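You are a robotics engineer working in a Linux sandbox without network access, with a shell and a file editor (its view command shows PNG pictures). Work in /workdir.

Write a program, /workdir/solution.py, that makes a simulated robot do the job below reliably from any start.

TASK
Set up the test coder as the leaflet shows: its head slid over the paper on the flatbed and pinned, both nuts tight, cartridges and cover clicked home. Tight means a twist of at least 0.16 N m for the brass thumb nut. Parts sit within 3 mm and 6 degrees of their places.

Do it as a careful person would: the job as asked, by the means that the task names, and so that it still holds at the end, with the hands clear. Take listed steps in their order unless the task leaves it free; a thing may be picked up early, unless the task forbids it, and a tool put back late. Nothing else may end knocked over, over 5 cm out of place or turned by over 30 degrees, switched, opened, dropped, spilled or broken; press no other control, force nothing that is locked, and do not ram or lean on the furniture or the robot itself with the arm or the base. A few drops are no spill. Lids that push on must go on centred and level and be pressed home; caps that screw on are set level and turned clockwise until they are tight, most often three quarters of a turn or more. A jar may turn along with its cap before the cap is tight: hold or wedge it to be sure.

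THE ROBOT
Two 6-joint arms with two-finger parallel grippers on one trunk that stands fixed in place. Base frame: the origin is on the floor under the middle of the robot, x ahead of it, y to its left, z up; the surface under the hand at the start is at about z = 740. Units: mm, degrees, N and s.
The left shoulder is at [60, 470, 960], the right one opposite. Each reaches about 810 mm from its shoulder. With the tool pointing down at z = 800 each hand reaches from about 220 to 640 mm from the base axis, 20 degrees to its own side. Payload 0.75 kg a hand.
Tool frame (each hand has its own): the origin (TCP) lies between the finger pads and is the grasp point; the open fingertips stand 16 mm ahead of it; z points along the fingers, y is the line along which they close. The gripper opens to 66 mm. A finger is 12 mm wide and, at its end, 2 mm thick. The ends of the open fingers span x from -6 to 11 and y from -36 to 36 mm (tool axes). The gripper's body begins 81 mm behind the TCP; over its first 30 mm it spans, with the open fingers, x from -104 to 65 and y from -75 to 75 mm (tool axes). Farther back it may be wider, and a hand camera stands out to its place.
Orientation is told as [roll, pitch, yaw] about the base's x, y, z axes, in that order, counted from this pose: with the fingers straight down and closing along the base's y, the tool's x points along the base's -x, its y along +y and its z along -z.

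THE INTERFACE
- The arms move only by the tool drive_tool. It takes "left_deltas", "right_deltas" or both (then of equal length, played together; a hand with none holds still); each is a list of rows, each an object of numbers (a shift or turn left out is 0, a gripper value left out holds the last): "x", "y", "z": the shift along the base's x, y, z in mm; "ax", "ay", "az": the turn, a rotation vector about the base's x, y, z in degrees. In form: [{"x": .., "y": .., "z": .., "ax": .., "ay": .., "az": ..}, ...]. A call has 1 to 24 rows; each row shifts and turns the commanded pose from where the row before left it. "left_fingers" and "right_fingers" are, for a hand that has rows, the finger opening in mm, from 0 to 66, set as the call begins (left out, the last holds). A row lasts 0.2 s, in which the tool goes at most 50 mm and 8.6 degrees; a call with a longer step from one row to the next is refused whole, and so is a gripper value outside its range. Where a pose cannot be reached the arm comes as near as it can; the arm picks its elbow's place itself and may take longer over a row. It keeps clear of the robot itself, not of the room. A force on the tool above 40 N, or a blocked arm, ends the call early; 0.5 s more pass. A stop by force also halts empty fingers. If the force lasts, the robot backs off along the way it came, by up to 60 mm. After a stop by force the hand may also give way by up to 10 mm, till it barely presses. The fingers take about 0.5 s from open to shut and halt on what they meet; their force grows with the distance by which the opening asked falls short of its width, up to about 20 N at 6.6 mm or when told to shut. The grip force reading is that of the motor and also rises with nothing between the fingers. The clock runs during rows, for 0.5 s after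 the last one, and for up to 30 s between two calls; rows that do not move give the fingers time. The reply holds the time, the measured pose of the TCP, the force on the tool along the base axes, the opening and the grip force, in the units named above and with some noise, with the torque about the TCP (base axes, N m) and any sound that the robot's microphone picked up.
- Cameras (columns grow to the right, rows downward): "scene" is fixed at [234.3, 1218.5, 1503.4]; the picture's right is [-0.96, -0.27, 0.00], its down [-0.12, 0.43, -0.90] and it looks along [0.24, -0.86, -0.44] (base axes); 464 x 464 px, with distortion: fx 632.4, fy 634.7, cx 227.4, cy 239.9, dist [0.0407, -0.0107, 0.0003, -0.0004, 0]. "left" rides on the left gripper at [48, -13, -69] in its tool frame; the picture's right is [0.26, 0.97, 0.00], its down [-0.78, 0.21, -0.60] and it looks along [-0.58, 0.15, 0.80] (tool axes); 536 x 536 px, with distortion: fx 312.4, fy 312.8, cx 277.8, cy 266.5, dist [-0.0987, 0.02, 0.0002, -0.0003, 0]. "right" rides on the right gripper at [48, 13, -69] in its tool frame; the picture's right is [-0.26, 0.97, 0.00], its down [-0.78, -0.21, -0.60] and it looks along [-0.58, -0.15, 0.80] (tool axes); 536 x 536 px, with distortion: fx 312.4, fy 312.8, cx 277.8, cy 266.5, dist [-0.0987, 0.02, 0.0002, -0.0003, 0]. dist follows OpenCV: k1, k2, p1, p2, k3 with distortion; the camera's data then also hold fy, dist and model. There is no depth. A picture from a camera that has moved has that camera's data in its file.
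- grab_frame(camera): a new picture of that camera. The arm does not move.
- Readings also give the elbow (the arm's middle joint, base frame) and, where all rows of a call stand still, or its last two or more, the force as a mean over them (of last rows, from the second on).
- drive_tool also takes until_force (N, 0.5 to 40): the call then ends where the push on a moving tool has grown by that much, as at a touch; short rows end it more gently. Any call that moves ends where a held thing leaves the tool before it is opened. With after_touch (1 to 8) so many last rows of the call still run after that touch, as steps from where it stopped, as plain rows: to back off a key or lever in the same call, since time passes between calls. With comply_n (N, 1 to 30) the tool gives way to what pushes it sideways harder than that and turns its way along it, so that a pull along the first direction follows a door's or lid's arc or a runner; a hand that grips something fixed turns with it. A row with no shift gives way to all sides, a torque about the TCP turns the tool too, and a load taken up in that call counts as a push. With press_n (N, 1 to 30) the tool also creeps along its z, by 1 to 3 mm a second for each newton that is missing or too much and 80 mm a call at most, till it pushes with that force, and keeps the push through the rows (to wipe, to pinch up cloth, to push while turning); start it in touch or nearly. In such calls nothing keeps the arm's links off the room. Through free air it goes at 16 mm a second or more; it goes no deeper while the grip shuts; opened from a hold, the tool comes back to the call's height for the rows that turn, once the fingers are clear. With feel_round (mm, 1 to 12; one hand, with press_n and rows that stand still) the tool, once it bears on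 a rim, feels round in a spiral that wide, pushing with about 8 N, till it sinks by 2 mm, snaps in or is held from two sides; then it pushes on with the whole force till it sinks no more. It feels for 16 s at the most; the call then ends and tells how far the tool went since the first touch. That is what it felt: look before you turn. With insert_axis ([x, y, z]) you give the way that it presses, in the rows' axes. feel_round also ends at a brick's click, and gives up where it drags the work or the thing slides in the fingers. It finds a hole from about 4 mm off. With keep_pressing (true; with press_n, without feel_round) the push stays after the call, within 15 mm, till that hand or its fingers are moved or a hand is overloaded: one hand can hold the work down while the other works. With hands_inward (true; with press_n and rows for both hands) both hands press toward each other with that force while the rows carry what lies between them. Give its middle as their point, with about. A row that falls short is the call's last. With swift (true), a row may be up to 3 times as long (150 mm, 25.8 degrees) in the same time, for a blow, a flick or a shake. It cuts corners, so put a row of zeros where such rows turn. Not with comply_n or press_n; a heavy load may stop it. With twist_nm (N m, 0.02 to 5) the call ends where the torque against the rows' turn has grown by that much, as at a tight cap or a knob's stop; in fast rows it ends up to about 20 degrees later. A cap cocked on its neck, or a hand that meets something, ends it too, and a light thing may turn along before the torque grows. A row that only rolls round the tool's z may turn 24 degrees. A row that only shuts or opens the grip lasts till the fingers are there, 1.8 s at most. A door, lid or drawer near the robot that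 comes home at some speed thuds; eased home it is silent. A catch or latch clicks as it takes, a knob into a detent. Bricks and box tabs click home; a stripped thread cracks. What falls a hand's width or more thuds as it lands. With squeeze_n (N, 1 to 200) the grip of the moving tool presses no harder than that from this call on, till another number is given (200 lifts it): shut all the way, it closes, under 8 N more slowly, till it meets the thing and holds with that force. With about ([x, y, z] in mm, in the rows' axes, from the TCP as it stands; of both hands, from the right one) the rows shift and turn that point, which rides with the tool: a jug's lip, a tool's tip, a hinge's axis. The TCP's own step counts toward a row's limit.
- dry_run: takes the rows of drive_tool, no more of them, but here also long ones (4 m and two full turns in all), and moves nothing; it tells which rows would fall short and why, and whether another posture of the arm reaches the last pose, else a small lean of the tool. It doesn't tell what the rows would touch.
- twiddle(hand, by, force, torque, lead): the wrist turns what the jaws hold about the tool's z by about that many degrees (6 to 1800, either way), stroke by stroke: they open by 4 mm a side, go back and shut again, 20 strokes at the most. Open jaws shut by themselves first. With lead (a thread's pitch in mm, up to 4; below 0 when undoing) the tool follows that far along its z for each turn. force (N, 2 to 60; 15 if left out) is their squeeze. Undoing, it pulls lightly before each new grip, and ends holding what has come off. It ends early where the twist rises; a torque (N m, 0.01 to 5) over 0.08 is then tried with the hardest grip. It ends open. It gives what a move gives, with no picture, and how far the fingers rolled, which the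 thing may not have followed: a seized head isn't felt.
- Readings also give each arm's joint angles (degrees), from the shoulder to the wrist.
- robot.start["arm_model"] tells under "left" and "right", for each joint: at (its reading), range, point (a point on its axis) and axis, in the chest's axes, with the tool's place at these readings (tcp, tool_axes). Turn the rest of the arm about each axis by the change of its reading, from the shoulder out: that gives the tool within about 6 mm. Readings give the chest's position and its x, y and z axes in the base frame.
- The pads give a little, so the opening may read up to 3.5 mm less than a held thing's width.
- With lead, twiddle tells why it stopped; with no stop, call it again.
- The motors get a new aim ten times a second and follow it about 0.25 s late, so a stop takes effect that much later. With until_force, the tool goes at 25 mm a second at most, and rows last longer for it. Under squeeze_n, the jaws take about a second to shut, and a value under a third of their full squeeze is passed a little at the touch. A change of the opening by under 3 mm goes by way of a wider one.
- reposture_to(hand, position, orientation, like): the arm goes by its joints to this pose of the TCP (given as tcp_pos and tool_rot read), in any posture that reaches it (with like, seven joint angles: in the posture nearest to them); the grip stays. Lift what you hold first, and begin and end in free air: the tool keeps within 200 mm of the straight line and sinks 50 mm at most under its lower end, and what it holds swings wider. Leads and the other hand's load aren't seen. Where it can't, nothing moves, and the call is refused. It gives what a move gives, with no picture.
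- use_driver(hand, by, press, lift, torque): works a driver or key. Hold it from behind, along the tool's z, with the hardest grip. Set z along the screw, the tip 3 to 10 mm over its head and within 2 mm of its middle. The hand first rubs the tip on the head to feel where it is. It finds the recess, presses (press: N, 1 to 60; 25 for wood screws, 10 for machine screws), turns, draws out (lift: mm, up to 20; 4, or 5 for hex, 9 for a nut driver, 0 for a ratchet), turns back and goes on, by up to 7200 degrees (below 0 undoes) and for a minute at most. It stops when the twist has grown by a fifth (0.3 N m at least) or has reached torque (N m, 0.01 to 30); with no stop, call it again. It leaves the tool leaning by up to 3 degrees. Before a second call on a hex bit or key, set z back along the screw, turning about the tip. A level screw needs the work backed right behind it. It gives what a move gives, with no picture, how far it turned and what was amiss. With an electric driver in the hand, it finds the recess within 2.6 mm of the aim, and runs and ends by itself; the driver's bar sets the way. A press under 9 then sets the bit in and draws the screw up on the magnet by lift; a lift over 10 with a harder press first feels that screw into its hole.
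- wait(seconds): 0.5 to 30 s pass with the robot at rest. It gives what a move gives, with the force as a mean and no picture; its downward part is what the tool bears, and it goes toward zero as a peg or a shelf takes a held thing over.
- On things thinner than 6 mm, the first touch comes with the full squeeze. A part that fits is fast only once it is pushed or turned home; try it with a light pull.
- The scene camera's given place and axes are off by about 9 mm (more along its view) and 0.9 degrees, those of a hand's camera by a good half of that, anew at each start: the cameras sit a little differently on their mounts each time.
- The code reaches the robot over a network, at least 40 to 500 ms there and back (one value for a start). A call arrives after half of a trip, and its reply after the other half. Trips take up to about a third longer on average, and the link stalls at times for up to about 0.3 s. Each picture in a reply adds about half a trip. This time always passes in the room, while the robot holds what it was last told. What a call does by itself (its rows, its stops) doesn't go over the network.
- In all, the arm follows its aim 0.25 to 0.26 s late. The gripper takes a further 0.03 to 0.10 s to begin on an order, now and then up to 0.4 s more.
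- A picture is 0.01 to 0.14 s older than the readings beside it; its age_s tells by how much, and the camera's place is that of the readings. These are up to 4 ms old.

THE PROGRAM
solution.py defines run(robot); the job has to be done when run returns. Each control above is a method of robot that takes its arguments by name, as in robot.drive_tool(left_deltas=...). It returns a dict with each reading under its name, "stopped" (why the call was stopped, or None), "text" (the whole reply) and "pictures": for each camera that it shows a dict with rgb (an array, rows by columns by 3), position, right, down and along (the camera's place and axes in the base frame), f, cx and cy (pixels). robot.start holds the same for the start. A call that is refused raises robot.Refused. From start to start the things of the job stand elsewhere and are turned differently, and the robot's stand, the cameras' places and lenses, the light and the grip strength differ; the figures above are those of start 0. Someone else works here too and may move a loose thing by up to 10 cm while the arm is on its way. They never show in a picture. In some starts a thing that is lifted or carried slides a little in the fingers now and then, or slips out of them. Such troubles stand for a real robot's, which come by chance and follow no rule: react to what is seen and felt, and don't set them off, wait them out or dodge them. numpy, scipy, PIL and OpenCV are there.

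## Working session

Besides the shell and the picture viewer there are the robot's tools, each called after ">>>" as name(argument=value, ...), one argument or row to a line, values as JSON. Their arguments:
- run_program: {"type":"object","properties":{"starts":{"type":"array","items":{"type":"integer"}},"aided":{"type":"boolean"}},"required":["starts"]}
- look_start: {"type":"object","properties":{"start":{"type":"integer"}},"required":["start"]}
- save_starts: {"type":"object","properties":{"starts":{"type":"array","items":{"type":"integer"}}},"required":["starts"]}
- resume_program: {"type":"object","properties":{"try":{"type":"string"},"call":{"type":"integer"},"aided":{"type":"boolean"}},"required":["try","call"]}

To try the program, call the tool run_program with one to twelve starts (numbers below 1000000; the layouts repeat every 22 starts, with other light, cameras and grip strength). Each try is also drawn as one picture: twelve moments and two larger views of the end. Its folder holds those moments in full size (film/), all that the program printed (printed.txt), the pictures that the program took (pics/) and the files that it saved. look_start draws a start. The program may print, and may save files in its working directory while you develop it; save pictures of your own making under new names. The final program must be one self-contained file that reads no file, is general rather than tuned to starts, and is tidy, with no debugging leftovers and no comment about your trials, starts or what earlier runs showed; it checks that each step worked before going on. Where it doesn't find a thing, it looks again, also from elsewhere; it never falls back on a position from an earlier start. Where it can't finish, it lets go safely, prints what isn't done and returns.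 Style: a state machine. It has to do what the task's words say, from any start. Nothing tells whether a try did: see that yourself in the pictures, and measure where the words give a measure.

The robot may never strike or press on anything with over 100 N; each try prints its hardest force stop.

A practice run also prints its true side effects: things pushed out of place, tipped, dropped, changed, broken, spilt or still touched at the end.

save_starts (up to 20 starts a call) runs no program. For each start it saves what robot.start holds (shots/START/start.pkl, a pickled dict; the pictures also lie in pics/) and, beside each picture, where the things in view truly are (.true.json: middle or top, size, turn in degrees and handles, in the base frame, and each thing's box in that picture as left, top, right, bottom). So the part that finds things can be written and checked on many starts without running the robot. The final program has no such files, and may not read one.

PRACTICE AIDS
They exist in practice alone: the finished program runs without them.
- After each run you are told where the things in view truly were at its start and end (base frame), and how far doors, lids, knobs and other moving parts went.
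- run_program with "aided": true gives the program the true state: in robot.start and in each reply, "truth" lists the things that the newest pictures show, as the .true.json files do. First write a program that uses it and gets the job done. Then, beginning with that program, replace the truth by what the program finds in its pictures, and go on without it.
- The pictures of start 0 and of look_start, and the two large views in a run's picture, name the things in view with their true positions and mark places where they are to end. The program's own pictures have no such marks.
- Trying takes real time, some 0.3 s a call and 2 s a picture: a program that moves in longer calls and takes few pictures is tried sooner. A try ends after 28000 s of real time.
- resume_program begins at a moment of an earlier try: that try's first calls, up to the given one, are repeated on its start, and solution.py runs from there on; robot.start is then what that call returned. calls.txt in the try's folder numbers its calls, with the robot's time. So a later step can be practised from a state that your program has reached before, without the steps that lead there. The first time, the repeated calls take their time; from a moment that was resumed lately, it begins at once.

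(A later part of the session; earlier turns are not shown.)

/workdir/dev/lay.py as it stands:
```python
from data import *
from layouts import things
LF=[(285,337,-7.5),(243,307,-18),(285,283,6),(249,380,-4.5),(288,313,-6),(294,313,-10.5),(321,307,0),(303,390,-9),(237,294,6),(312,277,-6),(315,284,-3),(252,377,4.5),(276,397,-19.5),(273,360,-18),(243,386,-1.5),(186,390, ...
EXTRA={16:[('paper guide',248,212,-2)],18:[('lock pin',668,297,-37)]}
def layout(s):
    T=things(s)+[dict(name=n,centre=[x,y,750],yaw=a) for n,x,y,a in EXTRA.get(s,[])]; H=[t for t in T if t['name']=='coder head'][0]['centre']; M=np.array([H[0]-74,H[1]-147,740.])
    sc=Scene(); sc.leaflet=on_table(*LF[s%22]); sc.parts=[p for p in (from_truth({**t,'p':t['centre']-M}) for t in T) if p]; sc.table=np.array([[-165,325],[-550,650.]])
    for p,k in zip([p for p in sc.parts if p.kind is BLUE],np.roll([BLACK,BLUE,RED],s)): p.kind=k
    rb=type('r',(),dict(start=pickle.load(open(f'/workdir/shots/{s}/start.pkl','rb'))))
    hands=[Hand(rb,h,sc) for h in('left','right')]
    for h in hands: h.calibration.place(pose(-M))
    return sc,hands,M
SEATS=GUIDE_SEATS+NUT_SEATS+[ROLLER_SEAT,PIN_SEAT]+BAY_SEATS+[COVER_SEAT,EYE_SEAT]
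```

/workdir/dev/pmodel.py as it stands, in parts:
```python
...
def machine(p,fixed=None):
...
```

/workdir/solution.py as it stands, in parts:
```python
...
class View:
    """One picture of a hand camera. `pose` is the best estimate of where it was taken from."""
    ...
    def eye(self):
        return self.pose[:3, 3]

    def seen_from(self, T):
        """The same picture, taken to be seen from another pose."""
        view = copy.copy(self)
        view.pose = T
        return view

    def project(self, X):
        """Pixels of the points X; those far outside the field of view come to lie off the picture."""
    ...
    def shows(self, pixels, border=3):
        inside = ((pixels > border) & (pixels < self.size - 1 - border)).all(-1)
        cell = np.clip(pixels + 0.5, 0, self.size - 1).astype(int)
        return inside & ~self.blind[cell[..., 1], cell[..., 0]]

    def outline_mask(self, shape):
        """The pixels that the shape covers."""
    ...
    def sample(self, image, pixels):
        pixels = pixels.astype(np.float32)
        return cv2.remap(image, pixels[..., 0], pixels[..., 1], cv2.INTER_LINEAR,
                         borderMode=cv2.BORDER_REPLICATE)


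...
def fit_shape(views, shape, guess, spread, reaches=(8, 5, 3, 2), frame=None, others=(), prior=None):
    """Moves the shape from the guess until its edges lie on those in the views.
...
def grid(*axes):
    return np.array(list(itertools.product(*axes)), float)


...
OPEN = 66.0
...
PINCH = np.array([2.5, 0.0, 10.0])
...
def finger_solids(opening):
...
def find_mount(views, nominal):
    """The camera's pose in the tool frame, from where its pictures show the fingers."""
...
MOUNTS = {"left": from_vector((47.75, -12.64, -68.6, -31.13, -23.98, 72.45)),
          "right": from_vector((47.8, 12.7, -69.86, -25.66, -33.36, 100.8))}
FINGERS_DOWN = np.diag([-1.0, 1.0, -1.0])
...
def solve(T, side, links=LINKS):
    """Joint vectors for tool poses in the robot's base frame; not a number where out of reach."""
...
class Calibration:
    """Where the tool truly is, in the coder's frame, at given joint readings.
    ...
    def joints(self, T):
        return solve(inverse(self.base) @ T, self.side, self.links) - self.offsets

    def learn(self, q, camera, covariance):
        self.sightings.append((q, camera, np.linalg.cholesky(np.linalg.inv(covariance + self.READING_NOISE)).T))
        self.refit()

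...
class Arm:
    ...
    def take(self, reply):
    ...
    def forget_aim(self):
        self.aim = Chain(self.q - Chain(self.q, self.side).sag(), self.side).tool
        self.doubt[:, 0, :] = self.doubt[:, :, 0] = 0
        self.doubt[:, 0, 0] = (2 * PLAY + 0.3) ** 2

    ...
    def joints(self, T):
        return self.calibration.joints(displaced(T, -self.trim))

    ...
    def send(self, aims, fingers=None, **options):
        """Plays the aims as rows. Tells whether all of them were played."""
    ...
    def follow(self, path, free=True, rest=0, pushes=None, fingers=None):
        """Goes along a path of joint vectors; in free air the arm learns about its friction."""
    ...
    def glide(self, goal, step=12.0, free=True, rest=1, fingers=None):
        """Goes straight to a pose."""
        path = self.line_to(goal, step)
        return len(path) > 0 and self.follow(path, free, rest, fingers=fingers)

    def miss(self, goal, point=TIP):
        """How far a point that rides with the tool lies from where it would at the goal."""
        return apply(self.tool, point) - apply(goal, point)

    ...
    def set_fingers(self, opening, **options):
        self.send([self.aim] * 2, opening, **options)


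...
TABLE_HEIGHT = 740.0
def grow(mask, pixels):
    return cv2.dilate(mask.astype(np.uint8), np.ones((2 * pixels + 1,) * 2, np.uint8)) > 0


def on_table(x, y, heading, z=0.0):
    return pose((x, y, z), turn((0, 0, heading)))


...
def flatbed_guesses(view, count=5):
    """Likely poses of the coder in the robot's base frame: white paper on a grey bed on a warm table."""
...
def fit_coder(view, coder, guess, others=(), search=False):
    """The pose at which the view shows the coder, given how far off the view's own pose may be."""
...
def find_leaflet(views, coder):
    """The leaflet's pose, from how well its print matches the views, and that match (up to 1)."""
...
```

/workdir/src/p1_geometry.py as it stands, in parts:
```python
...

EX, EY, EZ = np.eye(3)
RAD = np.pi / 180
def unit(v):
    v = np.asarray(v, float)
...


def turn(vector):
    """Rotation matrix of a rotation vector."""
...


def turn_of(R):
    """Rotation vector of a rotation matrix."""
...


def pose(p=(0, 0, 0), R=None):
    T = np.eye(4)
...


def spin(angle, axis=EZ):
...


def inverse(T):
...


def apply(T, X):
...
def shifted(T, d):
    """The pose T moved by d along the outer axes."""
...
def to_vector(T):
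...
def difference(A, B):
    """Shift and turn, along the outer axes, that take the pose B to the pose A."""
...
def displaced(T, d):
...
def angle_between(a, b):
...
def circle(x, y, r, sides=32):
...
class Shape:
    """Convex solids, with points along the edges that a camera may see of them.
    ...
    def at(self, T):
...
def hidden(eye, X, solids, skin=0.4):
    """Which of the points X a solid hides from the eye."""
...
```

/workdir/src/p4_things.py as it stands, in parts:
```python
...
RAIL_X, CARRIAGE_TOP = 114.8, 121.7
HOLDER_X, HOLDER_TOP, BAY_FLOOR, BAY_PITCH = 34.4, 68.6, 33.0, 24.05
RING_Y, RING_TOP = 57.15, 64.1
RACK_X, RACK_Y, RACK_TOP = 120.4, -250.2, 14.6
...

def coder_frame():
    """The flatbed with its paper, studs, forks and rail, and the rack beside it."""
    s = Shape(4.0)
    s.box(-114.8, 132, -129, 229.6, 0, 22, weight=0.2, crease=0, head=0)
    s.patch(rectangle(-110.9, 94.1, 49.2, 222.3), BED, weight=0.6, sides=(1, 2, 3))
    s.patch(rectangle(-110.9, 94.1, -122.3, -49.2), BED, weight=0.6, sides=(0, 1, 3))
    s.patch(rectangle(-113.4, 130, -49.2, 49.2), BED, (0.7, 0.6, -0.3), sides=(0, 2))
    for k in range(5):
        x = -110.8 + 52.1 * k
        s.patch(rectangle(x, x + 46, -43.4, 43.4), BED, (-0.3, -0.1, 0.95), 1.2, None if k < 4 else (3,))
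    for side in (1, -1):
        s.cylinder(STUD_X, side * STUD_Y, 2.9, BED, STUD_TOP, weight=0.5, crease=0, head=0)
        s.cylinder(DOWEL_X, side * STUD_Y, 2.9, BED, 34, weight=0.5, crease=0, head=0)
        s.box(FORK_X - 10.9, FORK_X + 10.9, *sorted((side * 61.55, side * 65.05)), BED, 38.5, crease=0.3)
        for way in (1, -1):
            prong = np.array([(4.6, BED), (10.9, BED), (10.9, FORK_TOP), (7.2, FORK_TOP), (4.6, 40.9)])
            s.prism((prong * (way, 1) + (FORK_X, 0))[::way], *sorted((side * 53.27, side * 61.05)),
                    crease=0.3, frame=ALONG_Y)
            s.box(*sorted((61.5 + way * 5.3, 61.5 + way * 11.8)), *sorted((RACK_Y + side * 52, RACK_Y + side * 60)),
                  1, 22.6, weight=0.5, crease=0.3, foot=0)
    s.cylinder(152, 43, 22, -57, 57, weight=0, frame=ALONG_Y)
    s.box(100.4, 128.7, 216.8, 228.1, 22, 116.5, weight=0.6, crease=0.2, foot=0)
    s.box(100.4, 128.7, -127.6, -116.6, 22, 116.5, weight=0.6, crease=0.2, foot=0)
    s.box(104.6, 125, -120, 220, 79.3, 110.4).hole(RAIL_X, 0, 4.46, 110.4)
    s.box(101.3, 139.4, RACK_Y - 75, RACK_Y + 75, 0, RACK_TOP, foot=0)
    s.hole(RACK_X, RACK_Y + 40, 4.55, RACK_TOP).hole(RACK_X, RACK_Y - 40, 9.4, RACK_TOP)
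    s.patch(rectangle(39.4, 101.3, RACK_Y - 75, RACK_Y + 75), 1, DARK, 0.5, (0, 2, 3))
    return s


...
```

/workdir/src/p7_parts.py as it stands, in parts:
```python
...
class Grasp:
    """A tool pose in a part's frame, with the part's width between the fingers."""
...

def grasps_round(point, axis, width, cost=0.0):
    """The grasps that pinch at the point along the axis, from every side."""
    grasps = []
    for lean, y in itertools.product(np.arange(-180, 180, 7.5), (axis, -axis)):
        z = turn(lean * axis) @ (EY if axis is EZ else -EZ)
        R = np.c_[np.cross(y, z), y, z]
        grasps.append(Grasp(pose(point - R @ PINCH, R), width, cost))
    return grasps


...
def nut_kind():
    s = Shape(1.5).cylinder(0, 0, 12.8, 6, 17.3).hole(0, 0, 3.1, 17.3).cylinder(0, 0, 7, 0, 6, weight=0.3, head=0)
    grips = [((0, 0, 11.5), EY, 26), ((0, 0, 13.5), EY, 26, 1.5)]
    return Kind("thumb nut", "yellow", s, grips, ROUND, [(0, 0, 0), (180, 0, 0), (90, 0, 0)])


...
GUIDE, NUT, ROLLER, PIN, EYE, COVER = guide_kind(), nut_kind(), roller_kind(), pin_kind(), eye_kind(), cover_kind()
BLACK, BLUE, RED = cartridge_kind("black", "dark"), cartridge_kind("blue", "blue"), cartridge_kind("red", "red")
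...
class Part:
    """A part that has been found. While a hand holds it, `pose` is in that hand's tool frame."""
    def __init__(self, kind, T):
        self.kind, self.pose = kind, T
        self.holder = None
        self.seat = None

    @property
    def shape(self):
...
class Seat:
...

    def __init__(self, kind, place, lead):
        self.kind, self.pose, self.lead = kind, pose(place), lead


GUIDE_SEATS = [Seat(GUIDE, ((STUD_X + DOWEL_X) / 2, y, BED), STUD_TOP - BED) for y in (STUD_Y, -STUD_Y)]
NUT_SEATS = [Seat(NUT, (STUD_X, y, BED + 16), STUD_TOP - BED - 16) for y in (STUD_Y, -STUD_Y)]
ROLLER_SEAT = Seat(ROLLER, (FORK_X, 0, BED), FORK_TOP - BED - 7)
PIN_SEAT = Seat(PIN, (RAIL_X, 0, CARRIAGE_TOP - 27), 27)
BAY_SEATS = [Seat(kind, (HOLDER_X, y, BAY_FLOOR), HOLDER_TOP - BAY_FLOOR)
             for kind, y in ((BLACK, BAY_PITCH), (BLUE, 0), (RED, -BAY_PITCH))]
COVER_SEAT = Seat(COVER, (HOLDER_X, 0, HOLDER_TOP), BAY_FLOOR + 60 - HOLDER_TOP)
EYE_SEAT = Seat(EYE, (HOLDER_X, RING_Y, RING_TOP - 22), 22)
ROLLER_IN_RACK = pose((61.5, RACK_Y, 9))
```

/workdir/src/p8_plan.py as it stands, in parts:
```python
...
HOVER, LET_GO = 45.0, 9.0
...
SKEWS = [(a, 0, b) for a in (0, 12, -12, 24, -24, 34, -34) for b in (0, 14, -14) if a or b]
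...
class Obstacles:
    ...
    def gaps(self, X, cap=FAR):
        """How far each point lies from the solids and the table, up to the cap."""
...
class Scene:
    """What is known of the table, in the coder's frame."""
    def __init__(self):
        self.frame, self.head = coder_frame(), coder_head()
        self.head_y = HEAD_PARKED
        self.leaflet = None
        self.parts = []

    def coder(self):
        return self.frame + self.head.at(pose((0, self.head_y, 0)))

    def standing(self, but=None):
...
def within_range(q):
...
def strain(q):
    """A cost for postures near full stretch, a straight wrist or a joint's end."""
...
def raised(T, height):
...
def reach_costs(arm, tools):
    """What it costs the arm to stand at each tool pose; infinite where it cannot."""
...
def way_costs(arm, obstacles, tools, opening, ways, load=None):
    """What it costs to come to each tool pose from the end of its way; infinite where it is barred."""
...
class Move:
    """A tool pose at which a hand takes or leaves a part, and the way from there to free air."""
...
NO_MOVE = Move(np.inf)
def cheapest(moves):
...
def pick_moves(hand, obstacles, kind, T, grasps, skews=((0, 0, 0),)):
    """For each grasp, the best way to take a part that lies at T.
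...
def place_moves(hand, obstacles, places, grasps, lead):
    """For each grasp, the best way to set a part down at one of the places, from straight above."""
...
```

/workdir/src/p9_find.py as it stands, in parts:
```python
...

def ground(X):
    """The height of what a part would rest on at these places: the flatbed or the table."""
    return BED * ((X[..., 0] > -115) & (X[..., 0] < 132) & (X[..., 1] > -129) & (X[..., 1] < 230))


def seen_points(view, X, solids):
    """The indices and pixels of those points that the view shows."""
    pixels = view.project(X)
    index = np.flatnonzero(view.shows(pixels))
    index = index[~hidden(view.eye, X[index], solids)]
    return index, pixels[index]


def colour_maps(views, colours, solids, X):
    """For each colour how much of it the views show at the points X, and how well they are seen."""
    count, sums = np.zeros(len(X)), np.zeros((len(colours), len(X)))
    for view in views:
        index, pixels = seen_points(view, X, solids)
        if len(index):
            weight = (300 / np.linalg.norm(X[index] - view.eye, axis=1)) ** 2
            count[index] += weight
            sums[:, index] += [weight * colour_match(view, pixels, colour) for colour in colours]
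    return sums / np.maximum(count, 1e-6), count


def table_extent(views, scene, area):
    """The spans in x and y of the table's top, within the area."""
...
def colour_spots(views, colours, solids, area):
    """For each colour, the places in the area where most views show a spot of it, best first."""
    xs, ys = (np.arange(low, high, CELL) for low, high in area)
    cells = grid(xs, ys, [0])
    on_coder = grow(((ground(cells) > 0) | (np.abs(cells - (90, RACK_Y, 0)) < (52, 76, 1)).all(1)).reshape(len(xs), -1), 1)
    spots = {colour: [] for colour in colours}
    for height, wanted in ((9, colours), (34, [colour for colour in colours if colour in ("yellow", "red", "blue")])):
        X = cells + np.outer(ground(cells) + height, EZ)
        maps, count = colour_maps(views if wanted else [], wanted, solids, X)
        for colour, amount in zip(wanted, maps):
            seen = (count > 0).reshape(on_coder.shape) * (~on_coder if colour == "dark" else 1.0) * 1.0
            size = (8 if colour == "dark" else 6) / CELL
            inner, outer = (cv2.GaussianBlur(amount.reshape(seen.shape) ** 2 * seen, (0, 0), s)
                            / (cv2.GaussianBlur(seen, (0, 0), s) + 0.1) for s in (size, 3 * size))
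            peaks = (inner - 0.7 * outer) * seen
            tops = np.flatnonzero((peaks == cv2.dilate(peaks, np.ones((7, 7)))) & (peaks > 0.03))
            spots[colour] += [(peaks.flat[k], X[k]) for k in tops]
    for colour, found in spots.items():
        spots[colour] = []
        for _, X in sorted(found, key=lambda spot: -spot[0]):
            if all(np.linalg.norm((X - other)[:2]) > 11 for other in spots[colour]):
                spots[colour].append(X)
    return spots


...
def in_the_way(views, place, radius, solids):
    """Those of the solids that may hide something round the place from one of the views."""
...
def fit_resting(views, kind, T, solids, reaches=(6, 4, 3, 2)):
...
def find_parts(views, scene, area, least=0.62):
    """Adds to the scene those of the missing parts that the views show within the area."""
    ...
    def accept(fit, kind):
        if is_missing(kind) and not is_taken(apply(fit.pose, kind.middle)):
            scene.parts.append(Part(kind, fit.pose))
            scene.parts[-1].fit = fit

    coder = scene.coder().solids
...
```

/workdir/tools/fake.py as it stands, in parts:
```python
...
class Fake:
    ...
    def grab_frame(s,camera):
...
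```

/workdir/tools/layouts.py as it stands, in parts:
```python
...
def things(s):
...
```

```bash
cd /workdir && python3 - <<'E'
import re
def sub(f,a,b,n=1):
    s=open(f).read(); assert s.count(a)>=1,(f,a); open(f,'w').write(s.replace(a,b) if n==0 else s.replace(a,b,n))
sub('src/p1_geometry.py','EX, EY, EZ = np.eye(3)','say = lambda *a: None  # local\nEX, EY, EZ = np.eye(3)')
# parts
sub('src/p7_parts.py','''def grasps_round(point, axis, width, cost=0.0):''','''def grasps_round(point, axis, width, cost=0.0, pinch=PINCH):''')
sub('src/p7_parts.py','pose(point - R @ PINCH, R)','pose(point - R @ pinch, R)')
sub('src/p7_parts.py','grips = [((0, 0, 11.5), EY, 26), ((0, 0, 13.5), EY, 26, 1.5)]','grips = [((0, 0, z), EY, 26, cost, PINCH * EZ) for z, cost in ((12, 0), (14, 1.5))]')
sub('src/p7_parts.py','''        self.kind, self.pose = kind, T
        self.holder = None
        self.seat = None
''','''        self.kind, self.pose = kind, T
        self.holder = None
        self.seat = None
        self.restings = 0
''')
sub('src/p7_parts.py','''    def __init__(self, kind, place, lead):
        self.kind, self.pose, self.lead = kind, pose(place), lead
''','''    def __init__(self, kind, place, lead):
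        self.kind, self.pose, self.lead = kind, pose(place), lead
        self.is_on_head = place[0] > 0
''')
# plan
sub('src/p8_plan.py','''        self.leaflet = None
        self.parts = []

    def coder(self):
        return self.frame + self.head.at(pose((0, self.head_y, 0)))
''','''        self.is_found = False
        self.leaflet = None
        self.table = None
        self.parts = []

    def placed_head(self):
        return self.head.at(pose((0, self.head_y, 0)))

    def coder(self):
        return self.frame + self.placed_head()

    def place_of(self, seat):
        return shifted(seat.pose, self.head_y * seat.is_on_head * EY)
''')
s=open('src/p8_plan.py').read()
s+='''

def seat_moves(hand, obstacles, place, seat, grasps):
    """For each grasp, the best way to seat a part; a nut must be held along its axis to be turned."""
    moves = place_moves(hand, obstacles, place @ seat.kind.twins, grasps, seat.lead)
    return [NO_MOVE if seat.kind is NUT and grasp.pose[2, 2] > -0.997 else move for grasp, move in zip(grasps, moves)]


def free_spots(scene, obstacles, radius):
    """Places on the table, or on the flatbed beside the paper, with that much room round them."""
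    spots = grid(*(np.arange(low + radius + 25, high - radius - 25, 24) for low, high in scene.table), [0])
    spots[:, 2] = ground(spots)
    ring = np.vstack([np.c_[circle(0, 0, r, 10), np.zeros(10)] for r in (radius / 2, radius)])
    X = spots[:, None] + ring
    on_paper = (ground(X) > 0) & (np.abs(X[..., 1]) < 50)
    spots = spots[((ground(X) == spots[:, 2:]) & ~on_paper & ~on_rack(X)).all(1)]
    columns = spots[:, None] + np.vstack([ring + z * EZ for z in (12, 40, 70, 100)])
    return spots[obstacles.gaps(columns, 12).min(1) > 10]


def resting_move(hand, grasp, kind, spots, obstacles, onward):
    """The best way to set a held part down so that it can be taken again and seated.

    `onward` lists the ways to seat it. If none can follow, the part is brought nearer to upright.
    """
    places = np.array([on_table(0, 0, heading) @ stance for stance in kind.stances for heading in range(0, 360, 20)
                       if (stance @ grasp.pose)[2, 2] < -0.25 and abs((stance @ grasp.pose)[2, 1]) < kind.level_grip + 0.15])
    if not len(places) or not len(spots):
        return NO_MOVE
    places = np.repeat(places[None], len(spots), 0)
    places[..., :3, 3] += spots[:, None]
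    places = places.reshape(-1, 4, 4)
    first = reach_costs(hand, places @ grasp.pose) + 1.5 * (1 - places[:, 2, 2]) * (kind is not PIN)
    keep = np.flatnonzero(first < min(first.min() + 5, 1e3))
    keep = np.random.default_rng(0).permutation(keep)[:1200]
    places, first = places[keep], first[keep]
    second = np.full(len(places), 30.0)
    for move in onward:
        tools = places[:, None] @ (kind.twins @ move.grasp.pose)
        rows, columns = np.nonzero((np.abs(tools[..., 2, 1]) < kind.level_grip) & (tools[..., 2, 2] < -0.2))
        np.minimum.at(second, rows, reach_costs(move.hand, tools[rows, columns]) + move.cost + move.grasp.cost)
    best, tried = NO_MOVE, 0
    for k in np.argsort(first + second):
        if tried > 12 and best.cost < 30 or tried > 60 or first[k] + second[k] > best.cost - 0.7:
            break
        (move,) = place_moves(hand, obstacles, places[k:k + 1], [grasp], 15)
        if move.cost < np.inf:
            tried += 1
            then = [30.0]
            for taker in (hand, hand.other):
                ways = [way for way in onward if way.hand is taker]
                picks = pick_moves(taker, obstacles, kind, places[k], [way.grasp for way in ways]) if ways else []
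                then += [pick.cost + way.cost for pick, way in zip(picks, ways)]
            move.cost += min(then) + 1.5 * (1 - places[k, 2, 2]) * (kind is not PIN)
            best = cheapest([best, move])
    return best
'''
open('src/p8_plan.py','w').write(s)
# move ground to p4
s=open('src/p9_find.py').read(); a=s.index('def ground(X)'); b=s.index('def seen_points'); g=s[a:b]; s=s[:a]+s[b:]
s=s.replace("((ground(cells) > 0) | (np.abs(cells - (90, RACK_Y, 0)) < (52, 76, 1)).all(1))","((ground(cells) > 0) | on_rack(cells))")
s=s.replace("            scene.parts[-1].fit = fit\n","            scene.parts[-1].fit = fit  # dev\n")
open('src/p9_find.py','w').write(s)
sub('src/p4_things.py','def coder_frame():',g+'''def on_rack(X):
    return (np.abs(X[..., 0] - 90) < 52) & (np.abs(X[..., 1] - RACK_Y) < 76)


def coder_frame():''')
E
cat > src/p10_hand.py <<'E'
from p9_find import *  # local
# ---------------------------------------------------------------------------------------------
# A hand: an arm that looks with its camera and finds its way round things.
# ---------------------------------------------------------------------------------------------

PARKED = np.array([0, -15, 100, 0, 95, 0.0])
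TRAVEL_ROOM, TRAVEL_HEIGHT = 20.0, 90.0
IN_FINGERS = (2.0, 0.6, 2.0, 1.5, 4.0, 1.5)


class Trouble(Exception):
    """A step did not work out; the state machine decides what to do about it."""


class Hand(Arm):
    def __init__(self, robot, name, scene):
        super().__init__(robot, name)
        self.scene = scene
        self.other = None
        self.part = None
        self.is_parked = False
        self.table_tone = np.zeros(3)
        self.last_view = None

    @property
    def is_calibrated(self):
        return len(self.calibration.sightings) >= 4

    def view_of(self, picture):
        view = View(picture)
        self.q = solve(view.told @ inverse(MOUNTS[self.name]), self.side)
        view.q, view.opening, view.table_tone = self.q, self.opening, self.table_tone
        self.mask_fingers(view)
        view.pose = self.tool @ self.calibration.mount
        self.last_view = view
        return view

    def mask_fingers(self, view):
        view.blind = grow(view.seen_from(self.calibration.mount).outline_mask(finger_solids(view.opening)), 4)

    def snap(self):
        return self.view_of(self.robot.grab_frame(camera=self.name)["pictures"][self.name])

    def find_own_mount(self, views):
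        mount, share = find_mount(views, MOUNTS[self.name])
        if share > 0.4:
            self.calibration.place(mount=mount)
            for view in views:
                self.mask_fingers(view)

    def find_coder(self, view):
        """Finds the coder with no earlier knowledge of its place."""
        view.pose = view.told
        fits = [fit_coder(view, self.scene.coder(), guess, search=True) for guess in flatbed_guesses(view)]
        fit = max(fits, key=lambda each: each.share * min(each.expected, 200))
        if fit.share < 0.55 or fit.expected < 150:
            return False
        view.pose = inverse(fit.pose) @ view.told
        level = spin(turn_of(inverse(fit.pose))[2])
        self.calibration.place(shifted(level, (view.eye - apply(level, view.told[:3, 3])) * (1, 1, 0) - TABLE_HEIGHT * EZ))
        self.calibration.learn(self.q, view.pose, 4 * fit.covariance)
        return True

    def screens(self, but=None):
        """The solids, other than the coder, that may hide something from this hand's camera."""
        return self.scene.solids(but) + ([] if self.part is None else self.part.shape.at(self.tool).solids)

    def orient(self, view, free=True, with_head=True):
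        """Corrects the view's pose, and the hand's, by the coder's edges in it."""
        coder = self.scene.coder() if with_head else self.scene.frame
        others = self.screens() + ([] if with_head else self.scene.placed_head().solids)
        fit = fit_coder(view, coder, np.eye(4), others, search=not self.is_calibrated)
        if fit.share < 0.5 and fit.expected > 100 and self.is_calibrated:
            fit = fit_coder(view, coder, np.eye(4), others, search=True)
        view.share, view.expected = fit.share, fit.expected  # dev
        if fit.share < 0.5 or fit.share * fit.expected < 40:
            say('   orient failed %.2f %.0f' % (fit.share, fit.expected))  # dev
            return False
        measured, doubt = inverse(fit.pose) @ view.pose, 4 * fit.covariance
        before = self.tool  # dev
        if free:
            self.calibration.learn(self.q, measured, doubt)
        tool = self.calibration.tool(self.q)
        predicted, noise = tool @ self.calibration.mount, Calibration.READING_NOISE * (1 if free else 25)
        view.pose = displaced(predicted, noise @ np.linalg.solve(noise + doubt, difference(measured, predicted)))
        self.trim = difference(view.pose @ inverse(self.calibration.mount), tool)
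        say('   orient %.2f %.0f' % (fit.share, fit.expected), difference(self.tool, before))  # dev
        return True

    def fit_held(self, view):
        """Corrects where the held part lies in the fingers."""
        part = self.part
        fit = fit_shape([view.seen_from(self.calibration.mount)], part.kind.shape, part.pose, IN_FINGERS,
                        (14, 9, 6, 4, 3, 2), pose(PINCH))
        say('   held %.2f %.0f' % (fit.share, fit.expected), to_vector(pose(-PINCH) @ fit.pose @ inverse(part.pose) @ pose(PINCH)), 'foot', fit.pose[:3, 3] - part.pose[:3, 3])  # dev
        if fit.share > 0.4:
            part.pose = fit.pose
        view.held_fit = fit.pose  # dev

    def look(self, free=True, with_head=True):
        view = self.snap()
        if self.part is not None:
            self.fit_held(view)
        if self.calibration.sightings:
            self.orient(view, free, with_head)
        else:
            self.find_coder(view)
        return view

    def sees(self, view, part):
        """Tells whether the view shows a part about where it should be, and corrects its pose."""
        solids = in_the_way([view], part.middle, part.kind.radius, self.scene.coder().solids + self.screens(part))
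        fit = fit_resting([view], part.kind, part.pose, solids, (10, 6, 4, 3, 2))
        say('   sees', part.kind.name, '%.2f %.2f %.0f' % (fit.likeness, fit.share, fit.expected), difference(fit.pose, part.pose))  # dev
        view.target = (part.kind.name, fit.pose)  # dev
        if fit.likeness > 0.5:
            part.pose = fit.pose
        return fit.likeness > 0.5

    def load(self):
        return None if self.part is None else apply(self.part.pose, self.part.kind.skin)

    def route(self, goal, opening):
        """The postures to swing through on a free way to the goal, or None."""
        obstacles, load = self.scene.obstacles(), self.load()
        ends = np.array([self.q, goal])
        end_rooms = np.minimum(obstacles.room(self, ends, opening, load), TRAVEL_ROOM)
        end_places = self.calibration.tool(ends)[:, :3, 3]
        height = TRAVEL_HEIGHT + (0 if self.part is None else self.part.kind.radius)

        def is_free(a, b):
            q = np.linspace(a, b, int(np.abs((b - a) * (1, 1, 1, 0.5, 0.5, 0.3)).max() / 2) + 2)
            places = self.calibration.tool(q)[:, :3, 3]
            off = np.linalg.norm(places[:, None] - end_places, axis=2)
            if (places[:, 2] < np.minimum(end_places[:, 2] - 10 + 0.4 * off, height).min(1)).any():
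                return False
            return (obstacles.room(self, q, opening, load) > np.minimum(end_rooms - 3 + 0.15 * off, TRAVEL_ROOM).min(1)).all()

        def stops(q):
            lifted = [q - (0, lift, 0, 0, 0, 0) for lift in (0, 4, 9, 16, 26)]
            drawn_in = [q + (0, -lift, bend, 0, 0, 0) for lift, bend in ((14, 16), (30, 32))]
            return [p for p in lifted + drawn_in + [np.r_[q[0], PARKED[1:]]] if p is lifted[0] or is_free(q, p)]

        def length(way):
            steps = np.abs(np.diff(way, axis=0))
            return steps.max(1).sum() + 0.1 * steps.sum()

        for way in sorted(([self.q, a, b, goal] for a, b in itertools.product(stops(self.q), stops(goal))), key=length):
            if is_free(way[1], way[2]):
                return [b for a, b in zip(way, way[1:]) if np.abs(b - a).max() > 1e-6]
        return None

    def travel(self, goal, opening=None):
        """Goes to a posture round whatever is in the way, with the other hand parked."""
        if not np.isfinite(goal).all():
            raise Trouble("out of the " + self.name + " hand's reach")
        self.other.park()
        self.is_parked = False
        self.trim = np.zeros(6)
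        way = self.route(goal, max(self.opening, opening or 0)) if self.scene.is_found else [goal]
        if way is None:
            raise Trouble("no free way for the " + self.name + " hand")
        if way and not self.swing(way, 1.0 if self.part is None else 0.7, opening):
            raise Trouble("the " + self.name + " hand was stopped on its way")

    def park(self):
        if not self.is_parked:
            was, self.other.is_parked = self.other.is_parked, True
            try:
                self.travel(PARKED)
            finally:
                self.other.is_parked = was
            self.is_parked = True

    def withdraw(self, distance=HOVER):
        """Goes up or back, whichever leaves more room."""
        tools = np.array([[shifted(self.tool, share * distance * unit(EZ - back * self.tool[:3, 2]))
                           for share in (0.25, 0.5, 0.75, 1)] for back in (0, 0.4, 1, 2.5, 20)])
        q = self.joints_of(tools)
        reached = np.isfinite(q).all(2)
        room = np.full(reached.shape, -5.0)
        room[reached] = self.scene.obstacles().room(self, q[reached], self.opening, self.load())
        self.glide(tools[np.argmax(np.minimum(room, 4).sum(1) - 0.2 * np.arange(len(tools))), -1], 10.0, free=False, rest=0)

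    def joints_of(self, tools):
        return np.array([self.joints(T) for T in tools.reshape(-1, 4, 4)]).reshape(tools.shape[:-2] + (6,))

    def outlooks(self, height):
        """Postures from which the camera looks down on this hand's part of the table."""
        placings = grid((280, 380, 480), np.arange(-100, 600, 130), np.arange(-90, 91, 45), (0, 22))
        q = solve(np.array([pose((x, -self.side * y, TABLE_HEIGHT + height), turn(heading * EZ) @ turn(tilt * EY) @ FINGERS_DOWN)
                            for x, y, heading, tilt in placings]), self.side)
        q = q[within_range(q)]
        q = q[strain(q) < 1]
        return q[self.scene.obstacles().room(self, q, OPEN) > TRAVEL_ROOM] if self.scene.is_found else q

    def sights(self, postures, points):
        """How well each of the points would show from each posture, from 0 to 1."""
        solids = self.scene.coder().solids + self.scene.solids()
        merits = np.zeros((len(postures), len(points)))
        for merit, camera in zip(merits, self.calibration.tool(postures) @ self.calibration.mount):
            view = self.last_view.seen_from(camera)
            index = np.flatnonzero(view.shows(view.project(points), 25))
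            index = index[~hidden(view.eye, points[index], solids)]
            merit[index] = np.minimum(1, 420 / np.linalg.norm(points[index] - view.eye, axis=1)) ** 3
        return merits

    def look_round(self, points, need, height=300):
        """Yields views from ever new postures, each showing most of what still needs to be seen."""
        postures = self.outlooks(height)
        marks = self.scene.coder().edges[::25, Shape.PLACE] + 3 * EZ
        merits = self.sights(postures, np.vstack([points, marks]))
        merits, anchors = merits[:, :len(points)], 0.15 + np.minimum(merits[:, len(points):].mean(1) / 0.35, 1)
        fresh = np.ones(len(postures))
        while fresh.any():
            gains = fresh * np.minimum(merits, need).sum(1) / (1 + np.abs(postures - self.q).max(1) / 200)
            k = np.argmax(gains * (1 if self.is_calibrated else anchors ** 2))
            if gains[k] < 0.004 * len(points) and self.is_calibrated:
                return
            fresh[k] = 0
            self.travel(postures[k], OPEN)
            view = self.look()
            need[:] = np.maximum(0, need - self.sights(self.q[None], points)[0])
            yield view
E
cat > src/p11_handling.py <<'E'
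from p10_hand import *  # local
# ---------------------------------------------------------------------------------------------
# Taking, setting down and fitting parts.
# ---------------------------------------------------------------------------------------------


class Missing(Trouble):
    """A part is not where it was thought to be."""

    def __init__(self, part, place):
        super().__init__("the " + part.kind.name + " is not where it was")
        self.part, self.place = part, place


class Handler(Hand):
    def __init__(self, robot, name, scene):
        super().__init__(robot, name, scene)
        self.width = 0.0

    def grasp(self):
        return Grasp(inverse(self.part.pose), self.width)

    def check_hold(self):
        if self.opening < self.width - 7:
            part, self.part = self.part, None
            raise Missing(part, apply(self.tool, part.middle))

    def pick(self, part, move):
        """Takes a part up. Tells whether it still lay as the move was planned for."""
        before = part.pose
        self.travel(self.joints(shifted(move.tool, move.way)), move.opening)
        if not self.sees(self.look(), part):
            raise Missing(part, part.middle)
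        change = part.pose @ inverse(before)
        if np.linalg.norm(apply(change, move.tool[:3, 3]) - move.tool[:3, 3]) > 7:
            return False
        goal = change @ move.tool
        self.glide(shifted(goal, 0.3 * move.way))
        say('  pick miss1', self.miss(shifted(goal, 0.3 * move.way)))  # dev
        self.glide(shifted(goal, 0.1 * move.way), 5.0)
        say('  pick miss2', self.miss(shifted(goal, 0.1 * move.way)))  # dev
        self.glide(goal, 3.0, free=False)
        say('  pick miss3', self.miss(goal))  # dev
        off = (inverse(goal) @ self.tool @ np.r_[PINCH, 1])[:3] - PINCH
        self.set_fingers(0)
        say('  shut', round(self.opening, 1), 'of', move.grasp.width)  # dev
        if abs(self.opening - move.grasp.width + 1) > 5:
            self.set_fingers(move.opening)
            self.withdraw()
            raise Trouble("the " + part.kind.name + " did not come between the fingers")
        self.part, self.width, part.holder = part, move.grasp.width, self
        part.pose = shifted(inverse(move.grasp.pose), -off * (1, 0, 1))
        self.withdraw()
        self.check_hold()
        self.look()
        return True

    def over(self, place, height):
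        """The tool pose that holds the part this far above a place."""
        return raised(place, height) @ inverse(self.part.pose)

    def offset(self, place):
        """Where the held part's foot is, from a place."""
        return (self.tool @ self.part.pose)[:3, 3] - place[:3, 3]

    def let_go(self, T):
        part, self.part = self.part, None
        part.pose, part.holder = T, None
        self.set_fingers(self.width + LET_GO)

    def set_down(self, move):
        part = self.part
        self.travel(self.joints(self.over(move.place, 30)))
        self.check_hold()
        self.look()
        self.glide(self.over(move.place, 6))
        self.glide(self.over(move.place, -1), 2.5, free=False)
        say('  set down', self.offset(move.place))  # dev
        self.let_go(shifted(move.place, self.offset(move.place) * (1, 1, 0)))
        part.restings += 1
        self.withdraw()

    def press(self, force):
        """Pushes straight down from where the hand is, then eases off. Returns what was heard."""
        path = np.array([self.joints(raised(self.tool, -0.3 * k)) for k in range(1, 6)])
        eased_off = self.aim
        self.follow(path, False, 3, np.outer(np.linspace(0.2, 1, len(path)), -force * EZ))
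        say('  press', force, 'reads', self.force, repr(self.reply['text'][-200:]) if 'sound' in self.reply['text'] or self.reply['stopped'] else '', list(self.reply)[-3:])  # dev
        return eased_off

    def enter(self, place, lead):
        """Brings the held part over a place and lowers it in. Tells whether it went in."""
        self.glide(self.over(place, lead + 8), 5.0)
        say('  over8', self.offset(place) - (lead + 8) * EZ)  # dev
        self.glide(self.over(place, lead + 4), 3.0)
        say('  over4', self.offset(place) - (lead + 4) * EZ)  # dev
        self.look()
        self.glide(self.over(place, lead + 2), 3.0)
        say('  over2', self.offset(place) - (lead + 2) * EZ)  # dev
        self.glide(self.over(place, lead - 5), 2.0, free=False)
        say('  in-5', self.offset(place) - (lead - 5) * EZ, self.force)  # dev
        self.look(free=False)
        say('  seen', self.offset(place) - (lead - 5) * EZ)  # dev
        return self.offset(place)[2] < lead - 3

    def fit(self, seat, move):
        part, place = self.part, move.place
        self.travel(self.joints(self.over(place, seat.lead + 15)))
        self.check_hold()
        self.look()
        for _ in range(3):
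            if self.enter(place, seat.lead) or part.kind in (NUT, ROLLER):
                break
            self.glide(self.over(place, seat.lead + 13), 5.0, free=False)
        else:
            self.glide(self.over(place, seat.lead + 1), 5.0)
            self.send([self.aim] * 2, press_n=10, feel_round=4, insert_axis=[0, 0, -1])
            self.forget_aim()
            say('  felt', self.offset(place), self.reply['text'][:60], self.reply['text'][-300:], self.reply['stopped'])  # dev
        if part.kind is NUT:
            self.tighten(place)
            return
        self.glide(self.over(place, -3), 4.0, free=False)
        say('  down', self.offset(place), self.force, self.reply.get('sound'))  # dev
        for force in (8, 20) if part.kind in (BLACK, BLUE, RED, COVER, PIN, EYE) else (5,):
            aim = self.press(force)
            say('  pressed', self.offset(place), self.reply.get('sound'))  # dev
            self.send([aim] * 2)
        self.look(free=False)
        say('  rests', self.offset(place))  # dev
        self.let_go(place)
        part.seat = seat
        self.withdraw()
        self.sees(self.look(), copy.copy(part))

    def tighten(self, place):
        part = self.part
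        for _ in range(3):
            self.take(self.robot.twiddle(hand=self.name, by=1800, force=15, torque=0.25, lead=1.0))
            say('  twiddle', self.offset(place), self.reply['stopped'], [l for l in self.reply['text'].split('\n') if not l.startswith(('left', 'right', 'chest'))])  # dev
            if self.reply["stopped"]:
                break
        self.forget_aim()
        self.let_go(place)
        self.withdraw()
        self.sees(self.look(), copy.copy(part))

    def measure_head(self, view):
        """Finds how far along its rail the head stands."""
        scene = self.scene
        fit = fit_shape([view], scene.head, pose((0, scene.head_y, 0)), (0.3, 10, 0.3, 0.1, 0.1, 0.1), (16, 10, 6, 4, 3, 2),
                        pose((HOLDER_X, scene.head_y, HOLDER_TOP)), scene.frame.solids + self.screens())
        say('   head %.2f %.0f' % (fit.share, fit.expected), to_vector(fit.pose))  # dev
        if fit.share > 0.5 and fit.expected > 30:
            scene.head_y = fit.pose[1, 3]
        return fit.share > 0.5 and fit.expected > 30

    def slide_head(self, move, target):
        """Grips the head and slides it along its rail."""
        scene, start = self.scene, self.scene.head_y
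        self.travel(self.joints(shifted(move.tool, move.way)), move.opening)
        self.measure_head(self.look())
        goal = shifted(move.tool, (scene.head_y - start) * EY)
        self.glide(shifted(goal, 0.2 * move.way))
        self.glide(goal, 4.0, free=False)
        self.set_fingers(0)
        say('  shut', round(self.opening, 1), 'of', move.grasp.width, self.miss(goal))  # dev
        gripped_at, lead = self.tool[1, 3] - scene.head_y, 0.0
        for _ in range(6):
            way = target - scene.head_y
            if abs(way) < 0.5:
                break
            self.glide(shifted(goal, (target - start + lead * np.sign(way)) * EY), 8.0 if abs(way) > 8 else 1.0, free=False)
            scene.head_y = self.tool[1, 3] - gripped_at
            lead += (target - scene.head_y) * np.sign(way)
            say('  slid', round(scene.head_y, 2), 'lead', round(lead, 1), self.force, self.reply.get('sound'), self.reply['stopped'])  # dev
        self.set_fingers(move.opening)
        self.withdraw()
        self.measure_head(self.look(with_head=False))
E
cat > src/p12_job.py <<'E'
from p11_handling import *  # local
# ---------------------------------------------------------------------------------------------
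# The job, as a state machine. Each state is a method that returns the next state.
# ---------------------------------------------------------------------------------------------

SLIDE = "slide the head over the paper"
STEPS = GUIDE_SEATS + NUT_SEATS + [ROLLER_SEAT, SLIDE, PIN_SEAT] + BAY_SEATS + [COVER_SEAT, EYE_SEAT]
WITHIN_REACH = np.array([(170.0, 780.0), (-720.0, 740.0)])
HEAD_GRASPS = [grasp for grip in (((RAIL_X, 0, 116), EX, 40, 0.5), ((HOLDER_X, 31, 60), EX, 49), ((HOLDER_X, -31, 60), EX, 49),
                                  ((HOLDER_X, RING_Y, 60), EX, 29)) for grasp in grasps_round(*grip) if grasp.pose[2, 2] < -0.3]


class Job:
    def __init__(self, robot):
        self.robot, self.scene = robot, Scene()
        self.hands = [Handler(robot, name, self.scene) for name in ("left", "right")]
        self.hands[0].other, self.hands[1].other = self.hands[::-1]
        self.steps = list(STEPS)
        self.hand, self.move, self.is_direct = None, None, False
        self.lost_at = None
        self.troubles = 0

    def run(self):
        state = self.survey
        while state is not None:
            say('STATE', state.__name__, 'cpu %.0f' % time.process_time())  # dev
            try:
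                state = state()
            except Trouble as trouble:
                say('TROUBLE', trouble)  # dev
                state = self.after(trouble)

    def after(self, trouble):
        self.troubles += 1
        if isinstance(trouble, Missing):
            self.scene.parts.remove(trouble.part)
            self.lost_at = trouble.place
        if self.troubles > 4:
            print("Not done:", trouble)
            return None
        return self.recover

    def recover(self):
        for hand in self.hands:
            if hand.part is not None:
                self.hand = hand
                hand.withdraw()
                return self.carry
        return self.choose

    def cells(self, area, pitch):
        cells = grid(*(np.arange(low, high + 1, pitch) for low, high in area), [12])
        return cells + np.outer(ground(cells), EZ)

    def survey(self):
        scene, left = self.scene, self.hands[0]
        views = {hand: [hand.view_of(self.robot.start["pictures"][hand.name])] for hand in self.hands}
        for hand in self.hands:
            hand.find_own_mount(views[hand])
        if not left.find_coder(views[left][0]):
            for posture in left.outlooks(330)[::7]:
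                left.travel(posture, OPEN)
                if left.find_coder(left.snap()):
                    break
            else:
                raise Trouble("the coder is not to be seen")
        scene.is_found = True
        left.other.calibration.place(left.calibration.base)
        area = WITHIN_REACH + left.calibration.base[:2, 3:]
        cells = self.cells(area + ((70, -40), (80, -60)), 33)
        need = np.full(len(cells), 2.0)
        for hand in self.hands:
            for view in itertools.islice(hand.look_round(cells, need), 6):
                views[hand].append(view)
                if scene.leaflet is None and len(views[hand]) > 3:
                    leaflet, match = find_leaflet(views[hand], scene.coder())
                    scene.leaflet = leaflet if match > 0.6 else None
            hand.set_fingers(24)
            views[hand].append(hand.look())
            hand.find_own_mount(views[hand])
            for view in views[hand]:
                view.pose = hand.calibration.tool(view.q) @ hand.calibration.mount
            hand.table_tone[:] = table_tone(views[hand], cells - 11 * EZ, scene.coder().solids + scene.solids())
        views = views[left] + views[left.other]
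        scene.table = table_extent(views, scene, area)
        scene.parts.append(Part(ROLLER, ROLLER_IN_RACK))
        find_parts(views, scene, scene.table)
        say('table', scene.table.ravel(), 'leaflet', None if scene.leaflet is None else to_vector(scene.leaflet), [(p.kind.name, p.middle) for p in scene.parts])  # dev
        return self.choose

    def loose(self, kind):
        return [part for part in self.scene.parts if part.kind is kind and part.seat is None]

    def choose(self):
        if not self.steps:
            return self.finish
        if self.steps[0] is SLIDE:
            return self.slide
        return self.fetch if self.loose(self.steps[0].kind) and self.lost_at is None else self.search

    def search(self):
        """Looks for a missing part: where it was lost first, then all over the table."""
        scene, count = self.scene, len(self.scene.parts)
        areas = [(scene.table, 33, 300)]
        if self.lost_at is not None:
            near = np.clip(self.lost_at[:2, None] + (-140, 140), scene.table[:, :1], scene.table[:, 1:])
            areas.insert(0, (near, 16, 220))
        self.lost_at = None
        for area, pitch, height in areas:
            cells, views = self.cells(area, pitch), []
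            need = np.full(len(cells), 2.0)
            for hand in sorted(self.hands, key=lambda each: each.side * apply(inverse(each.calibration.base), cells).mean(0)[1]):
                for view in itertools.islice(hand.look_round(cells, need, height), 6):
                    views.append(view)
                    find_parts(views[-3:], scene, area)
                    if len(scene.parts) > count and (self.steps[0] is SLIDE or self.loose(self.steps[0].kind)):
                        say('found', [(p.kind.name, p.middle) for p in scene.parts[count:]])  # dev
                        return self.choose
        raise Trouble("a part is not to be found")

    def ways_to_seat(self, obstacles):
        seat = self.steps[0]
        moves = [seat_moves(hand, obstacles, self.scene.place_of(seat), seat, seat.kind.grasps) for hand in self.hands]
        return [move for each in moves for move in each if move.cost < np.inf]

    def fetch(self):
        options = []
        for part in self.loose(self.steps[0].kind):
            obstacles = self.scene.obstacles(part)
            onward = self.ways_to_seat(obstacles)
            by_way_of_table = cheapest(onward).cost + 5.5
            for skews in ([(0, 0, 0)], SKEWS):
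                for hand in self.hands:
                    then = {way.grasp: way.cost for way in onward if way.hand is hand}
                    for move in pick_moves(hand, obstacles, part.kind, part.pose, part.kind.grasps, skews):
                        direct = then.get(move.grasp, np.inf)
                        limit = by_way_of_table + 3 * part.restings + 2 * (part.kind is PIN)
                        options.append((move.cost + min(direct, limit), direct < limit, part, move))
                if min(option[0] for option in options) < np.inf:
                    break
        cost, self.is_direct, part, move = min(options, key=lambda option: option[0])
        if cost == np.inf:
            self.steps.pop(0)  # dev
            raise Trouble("no way to take the " + part.kind.name)
        self.hand = move.hand
        say('FETCH', part.kind.name, move.hand.name, 'cost %.1f %.1f' % (cost, move.cost), 'direct' if self.is_direct else 'staged', 'width', move.grasp.width, 'lean %.0f' % angle_between(move.tool[:3, 2], -EZ), part.middle)  # dev
        return self.carry if move.hand.pick(part, move) else self.fetch

    def carry(self):
        hand, seat, scene = self.hand, self.steps[0], self.scene
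        obstacles = scene.obstacles()
        if self.is_direct:
            (self.move,) = seat_moves(hand, obstacles, scene.place_of(seat), seat, [hand.grasp()])
            if self.move.cost < np.inf:
                return self.fit
        onward = sorted(self.ways_to_seat(obstacles), key=lambda way: way.cost + way.grasp.cost)[:40]
        spots = free_spots(scene, obstacles, seat.kind.radius)
        self.move = resting_move(hand, hand.grasp(), seat.kind, spots, obstacles, onward)
        if self.move.cost == np.inf:
            raise Trouble("nowhere to set the " + seat.kind.name + " down")
        return self.rest

    def rest(self):
        say('REST cost %.1f' % self.move.cost, to_vector(self.move.place), 'lean %.0f' % angle_between(self.move.tool[:3, 2], -EZ))  # dev
        self.hand.set_down(self.move)
        return self.choose

    def fit(self):
        say('FIT', self.steps[0].kind.name, 'cost %.1f' % self.move.cost, 'lean %.0f' % angle_between(self.move.tool[:3, 2], -EZ), 'q', self.hand.joints(self.move.tool))  # dev
        part = self.hand.part
        self.hand.fit(self.steps[0], self.move)
        part.seat = self.steps.pop(0)
        self.troubles = 0
        return self.choose

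    def slide(self):
        scene, start = self.scene, self.scene.head_y
        if abs(start) < 1.0:
            self.steps.pop(0)
            return self.choose
        for share in (1, 0.6, 0.35):
            target, options = start * (1 - share), []
            for hand in self.hands:
                costs = 0
                for scene.head_y in (target, (start + target) / 2, start):
                    tools = pose((0, scene.head_y, 0)) @ np.array([grasp.pose for grasp in HEAD_GRASPS])
                    obstacles = scene.obstacles()
                    costs = costs + np.concatenate([way_costs(hand, obstacles, tools[k:k + 1], grasp.width + 12, HOVER * EZ)
                                                    for k, grasp in enumerate(HEAD_GRASPS)])
                options += [Move(cost / 3 + grasp.cost, hand, tool, HOVER * EZ, grasp.width + 12, grasp)
                            for cost, tool, grasp in zip(costs, tools, HEAD_GRASPS)]
            move = cheapest(options)
            if move.cost < (7 if share == 1 else np.inf):
                say('SLIDE', move.hand.name, 'cost %.1f' % move.cost, 'to', target, 'width', move.grasp.width, 'lean %.0f' % angle_between(move.tool[:3, 2], -EZ))  # dev
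                move.hand.slide_head(move, target)
                self.slides = getattr(self, 'slides', 0) + 1  # dev
                if self.slides > 3: return None  # dev
                return self.choose
        raise Trouble("no way to grip the head")

    def finish(self):
        for hand in self.hands:
            hand.park()
        return None


def run(robot):
    Job(robot).run()
E
python3 - <<'E'
def sub(f,a,b,n=1):
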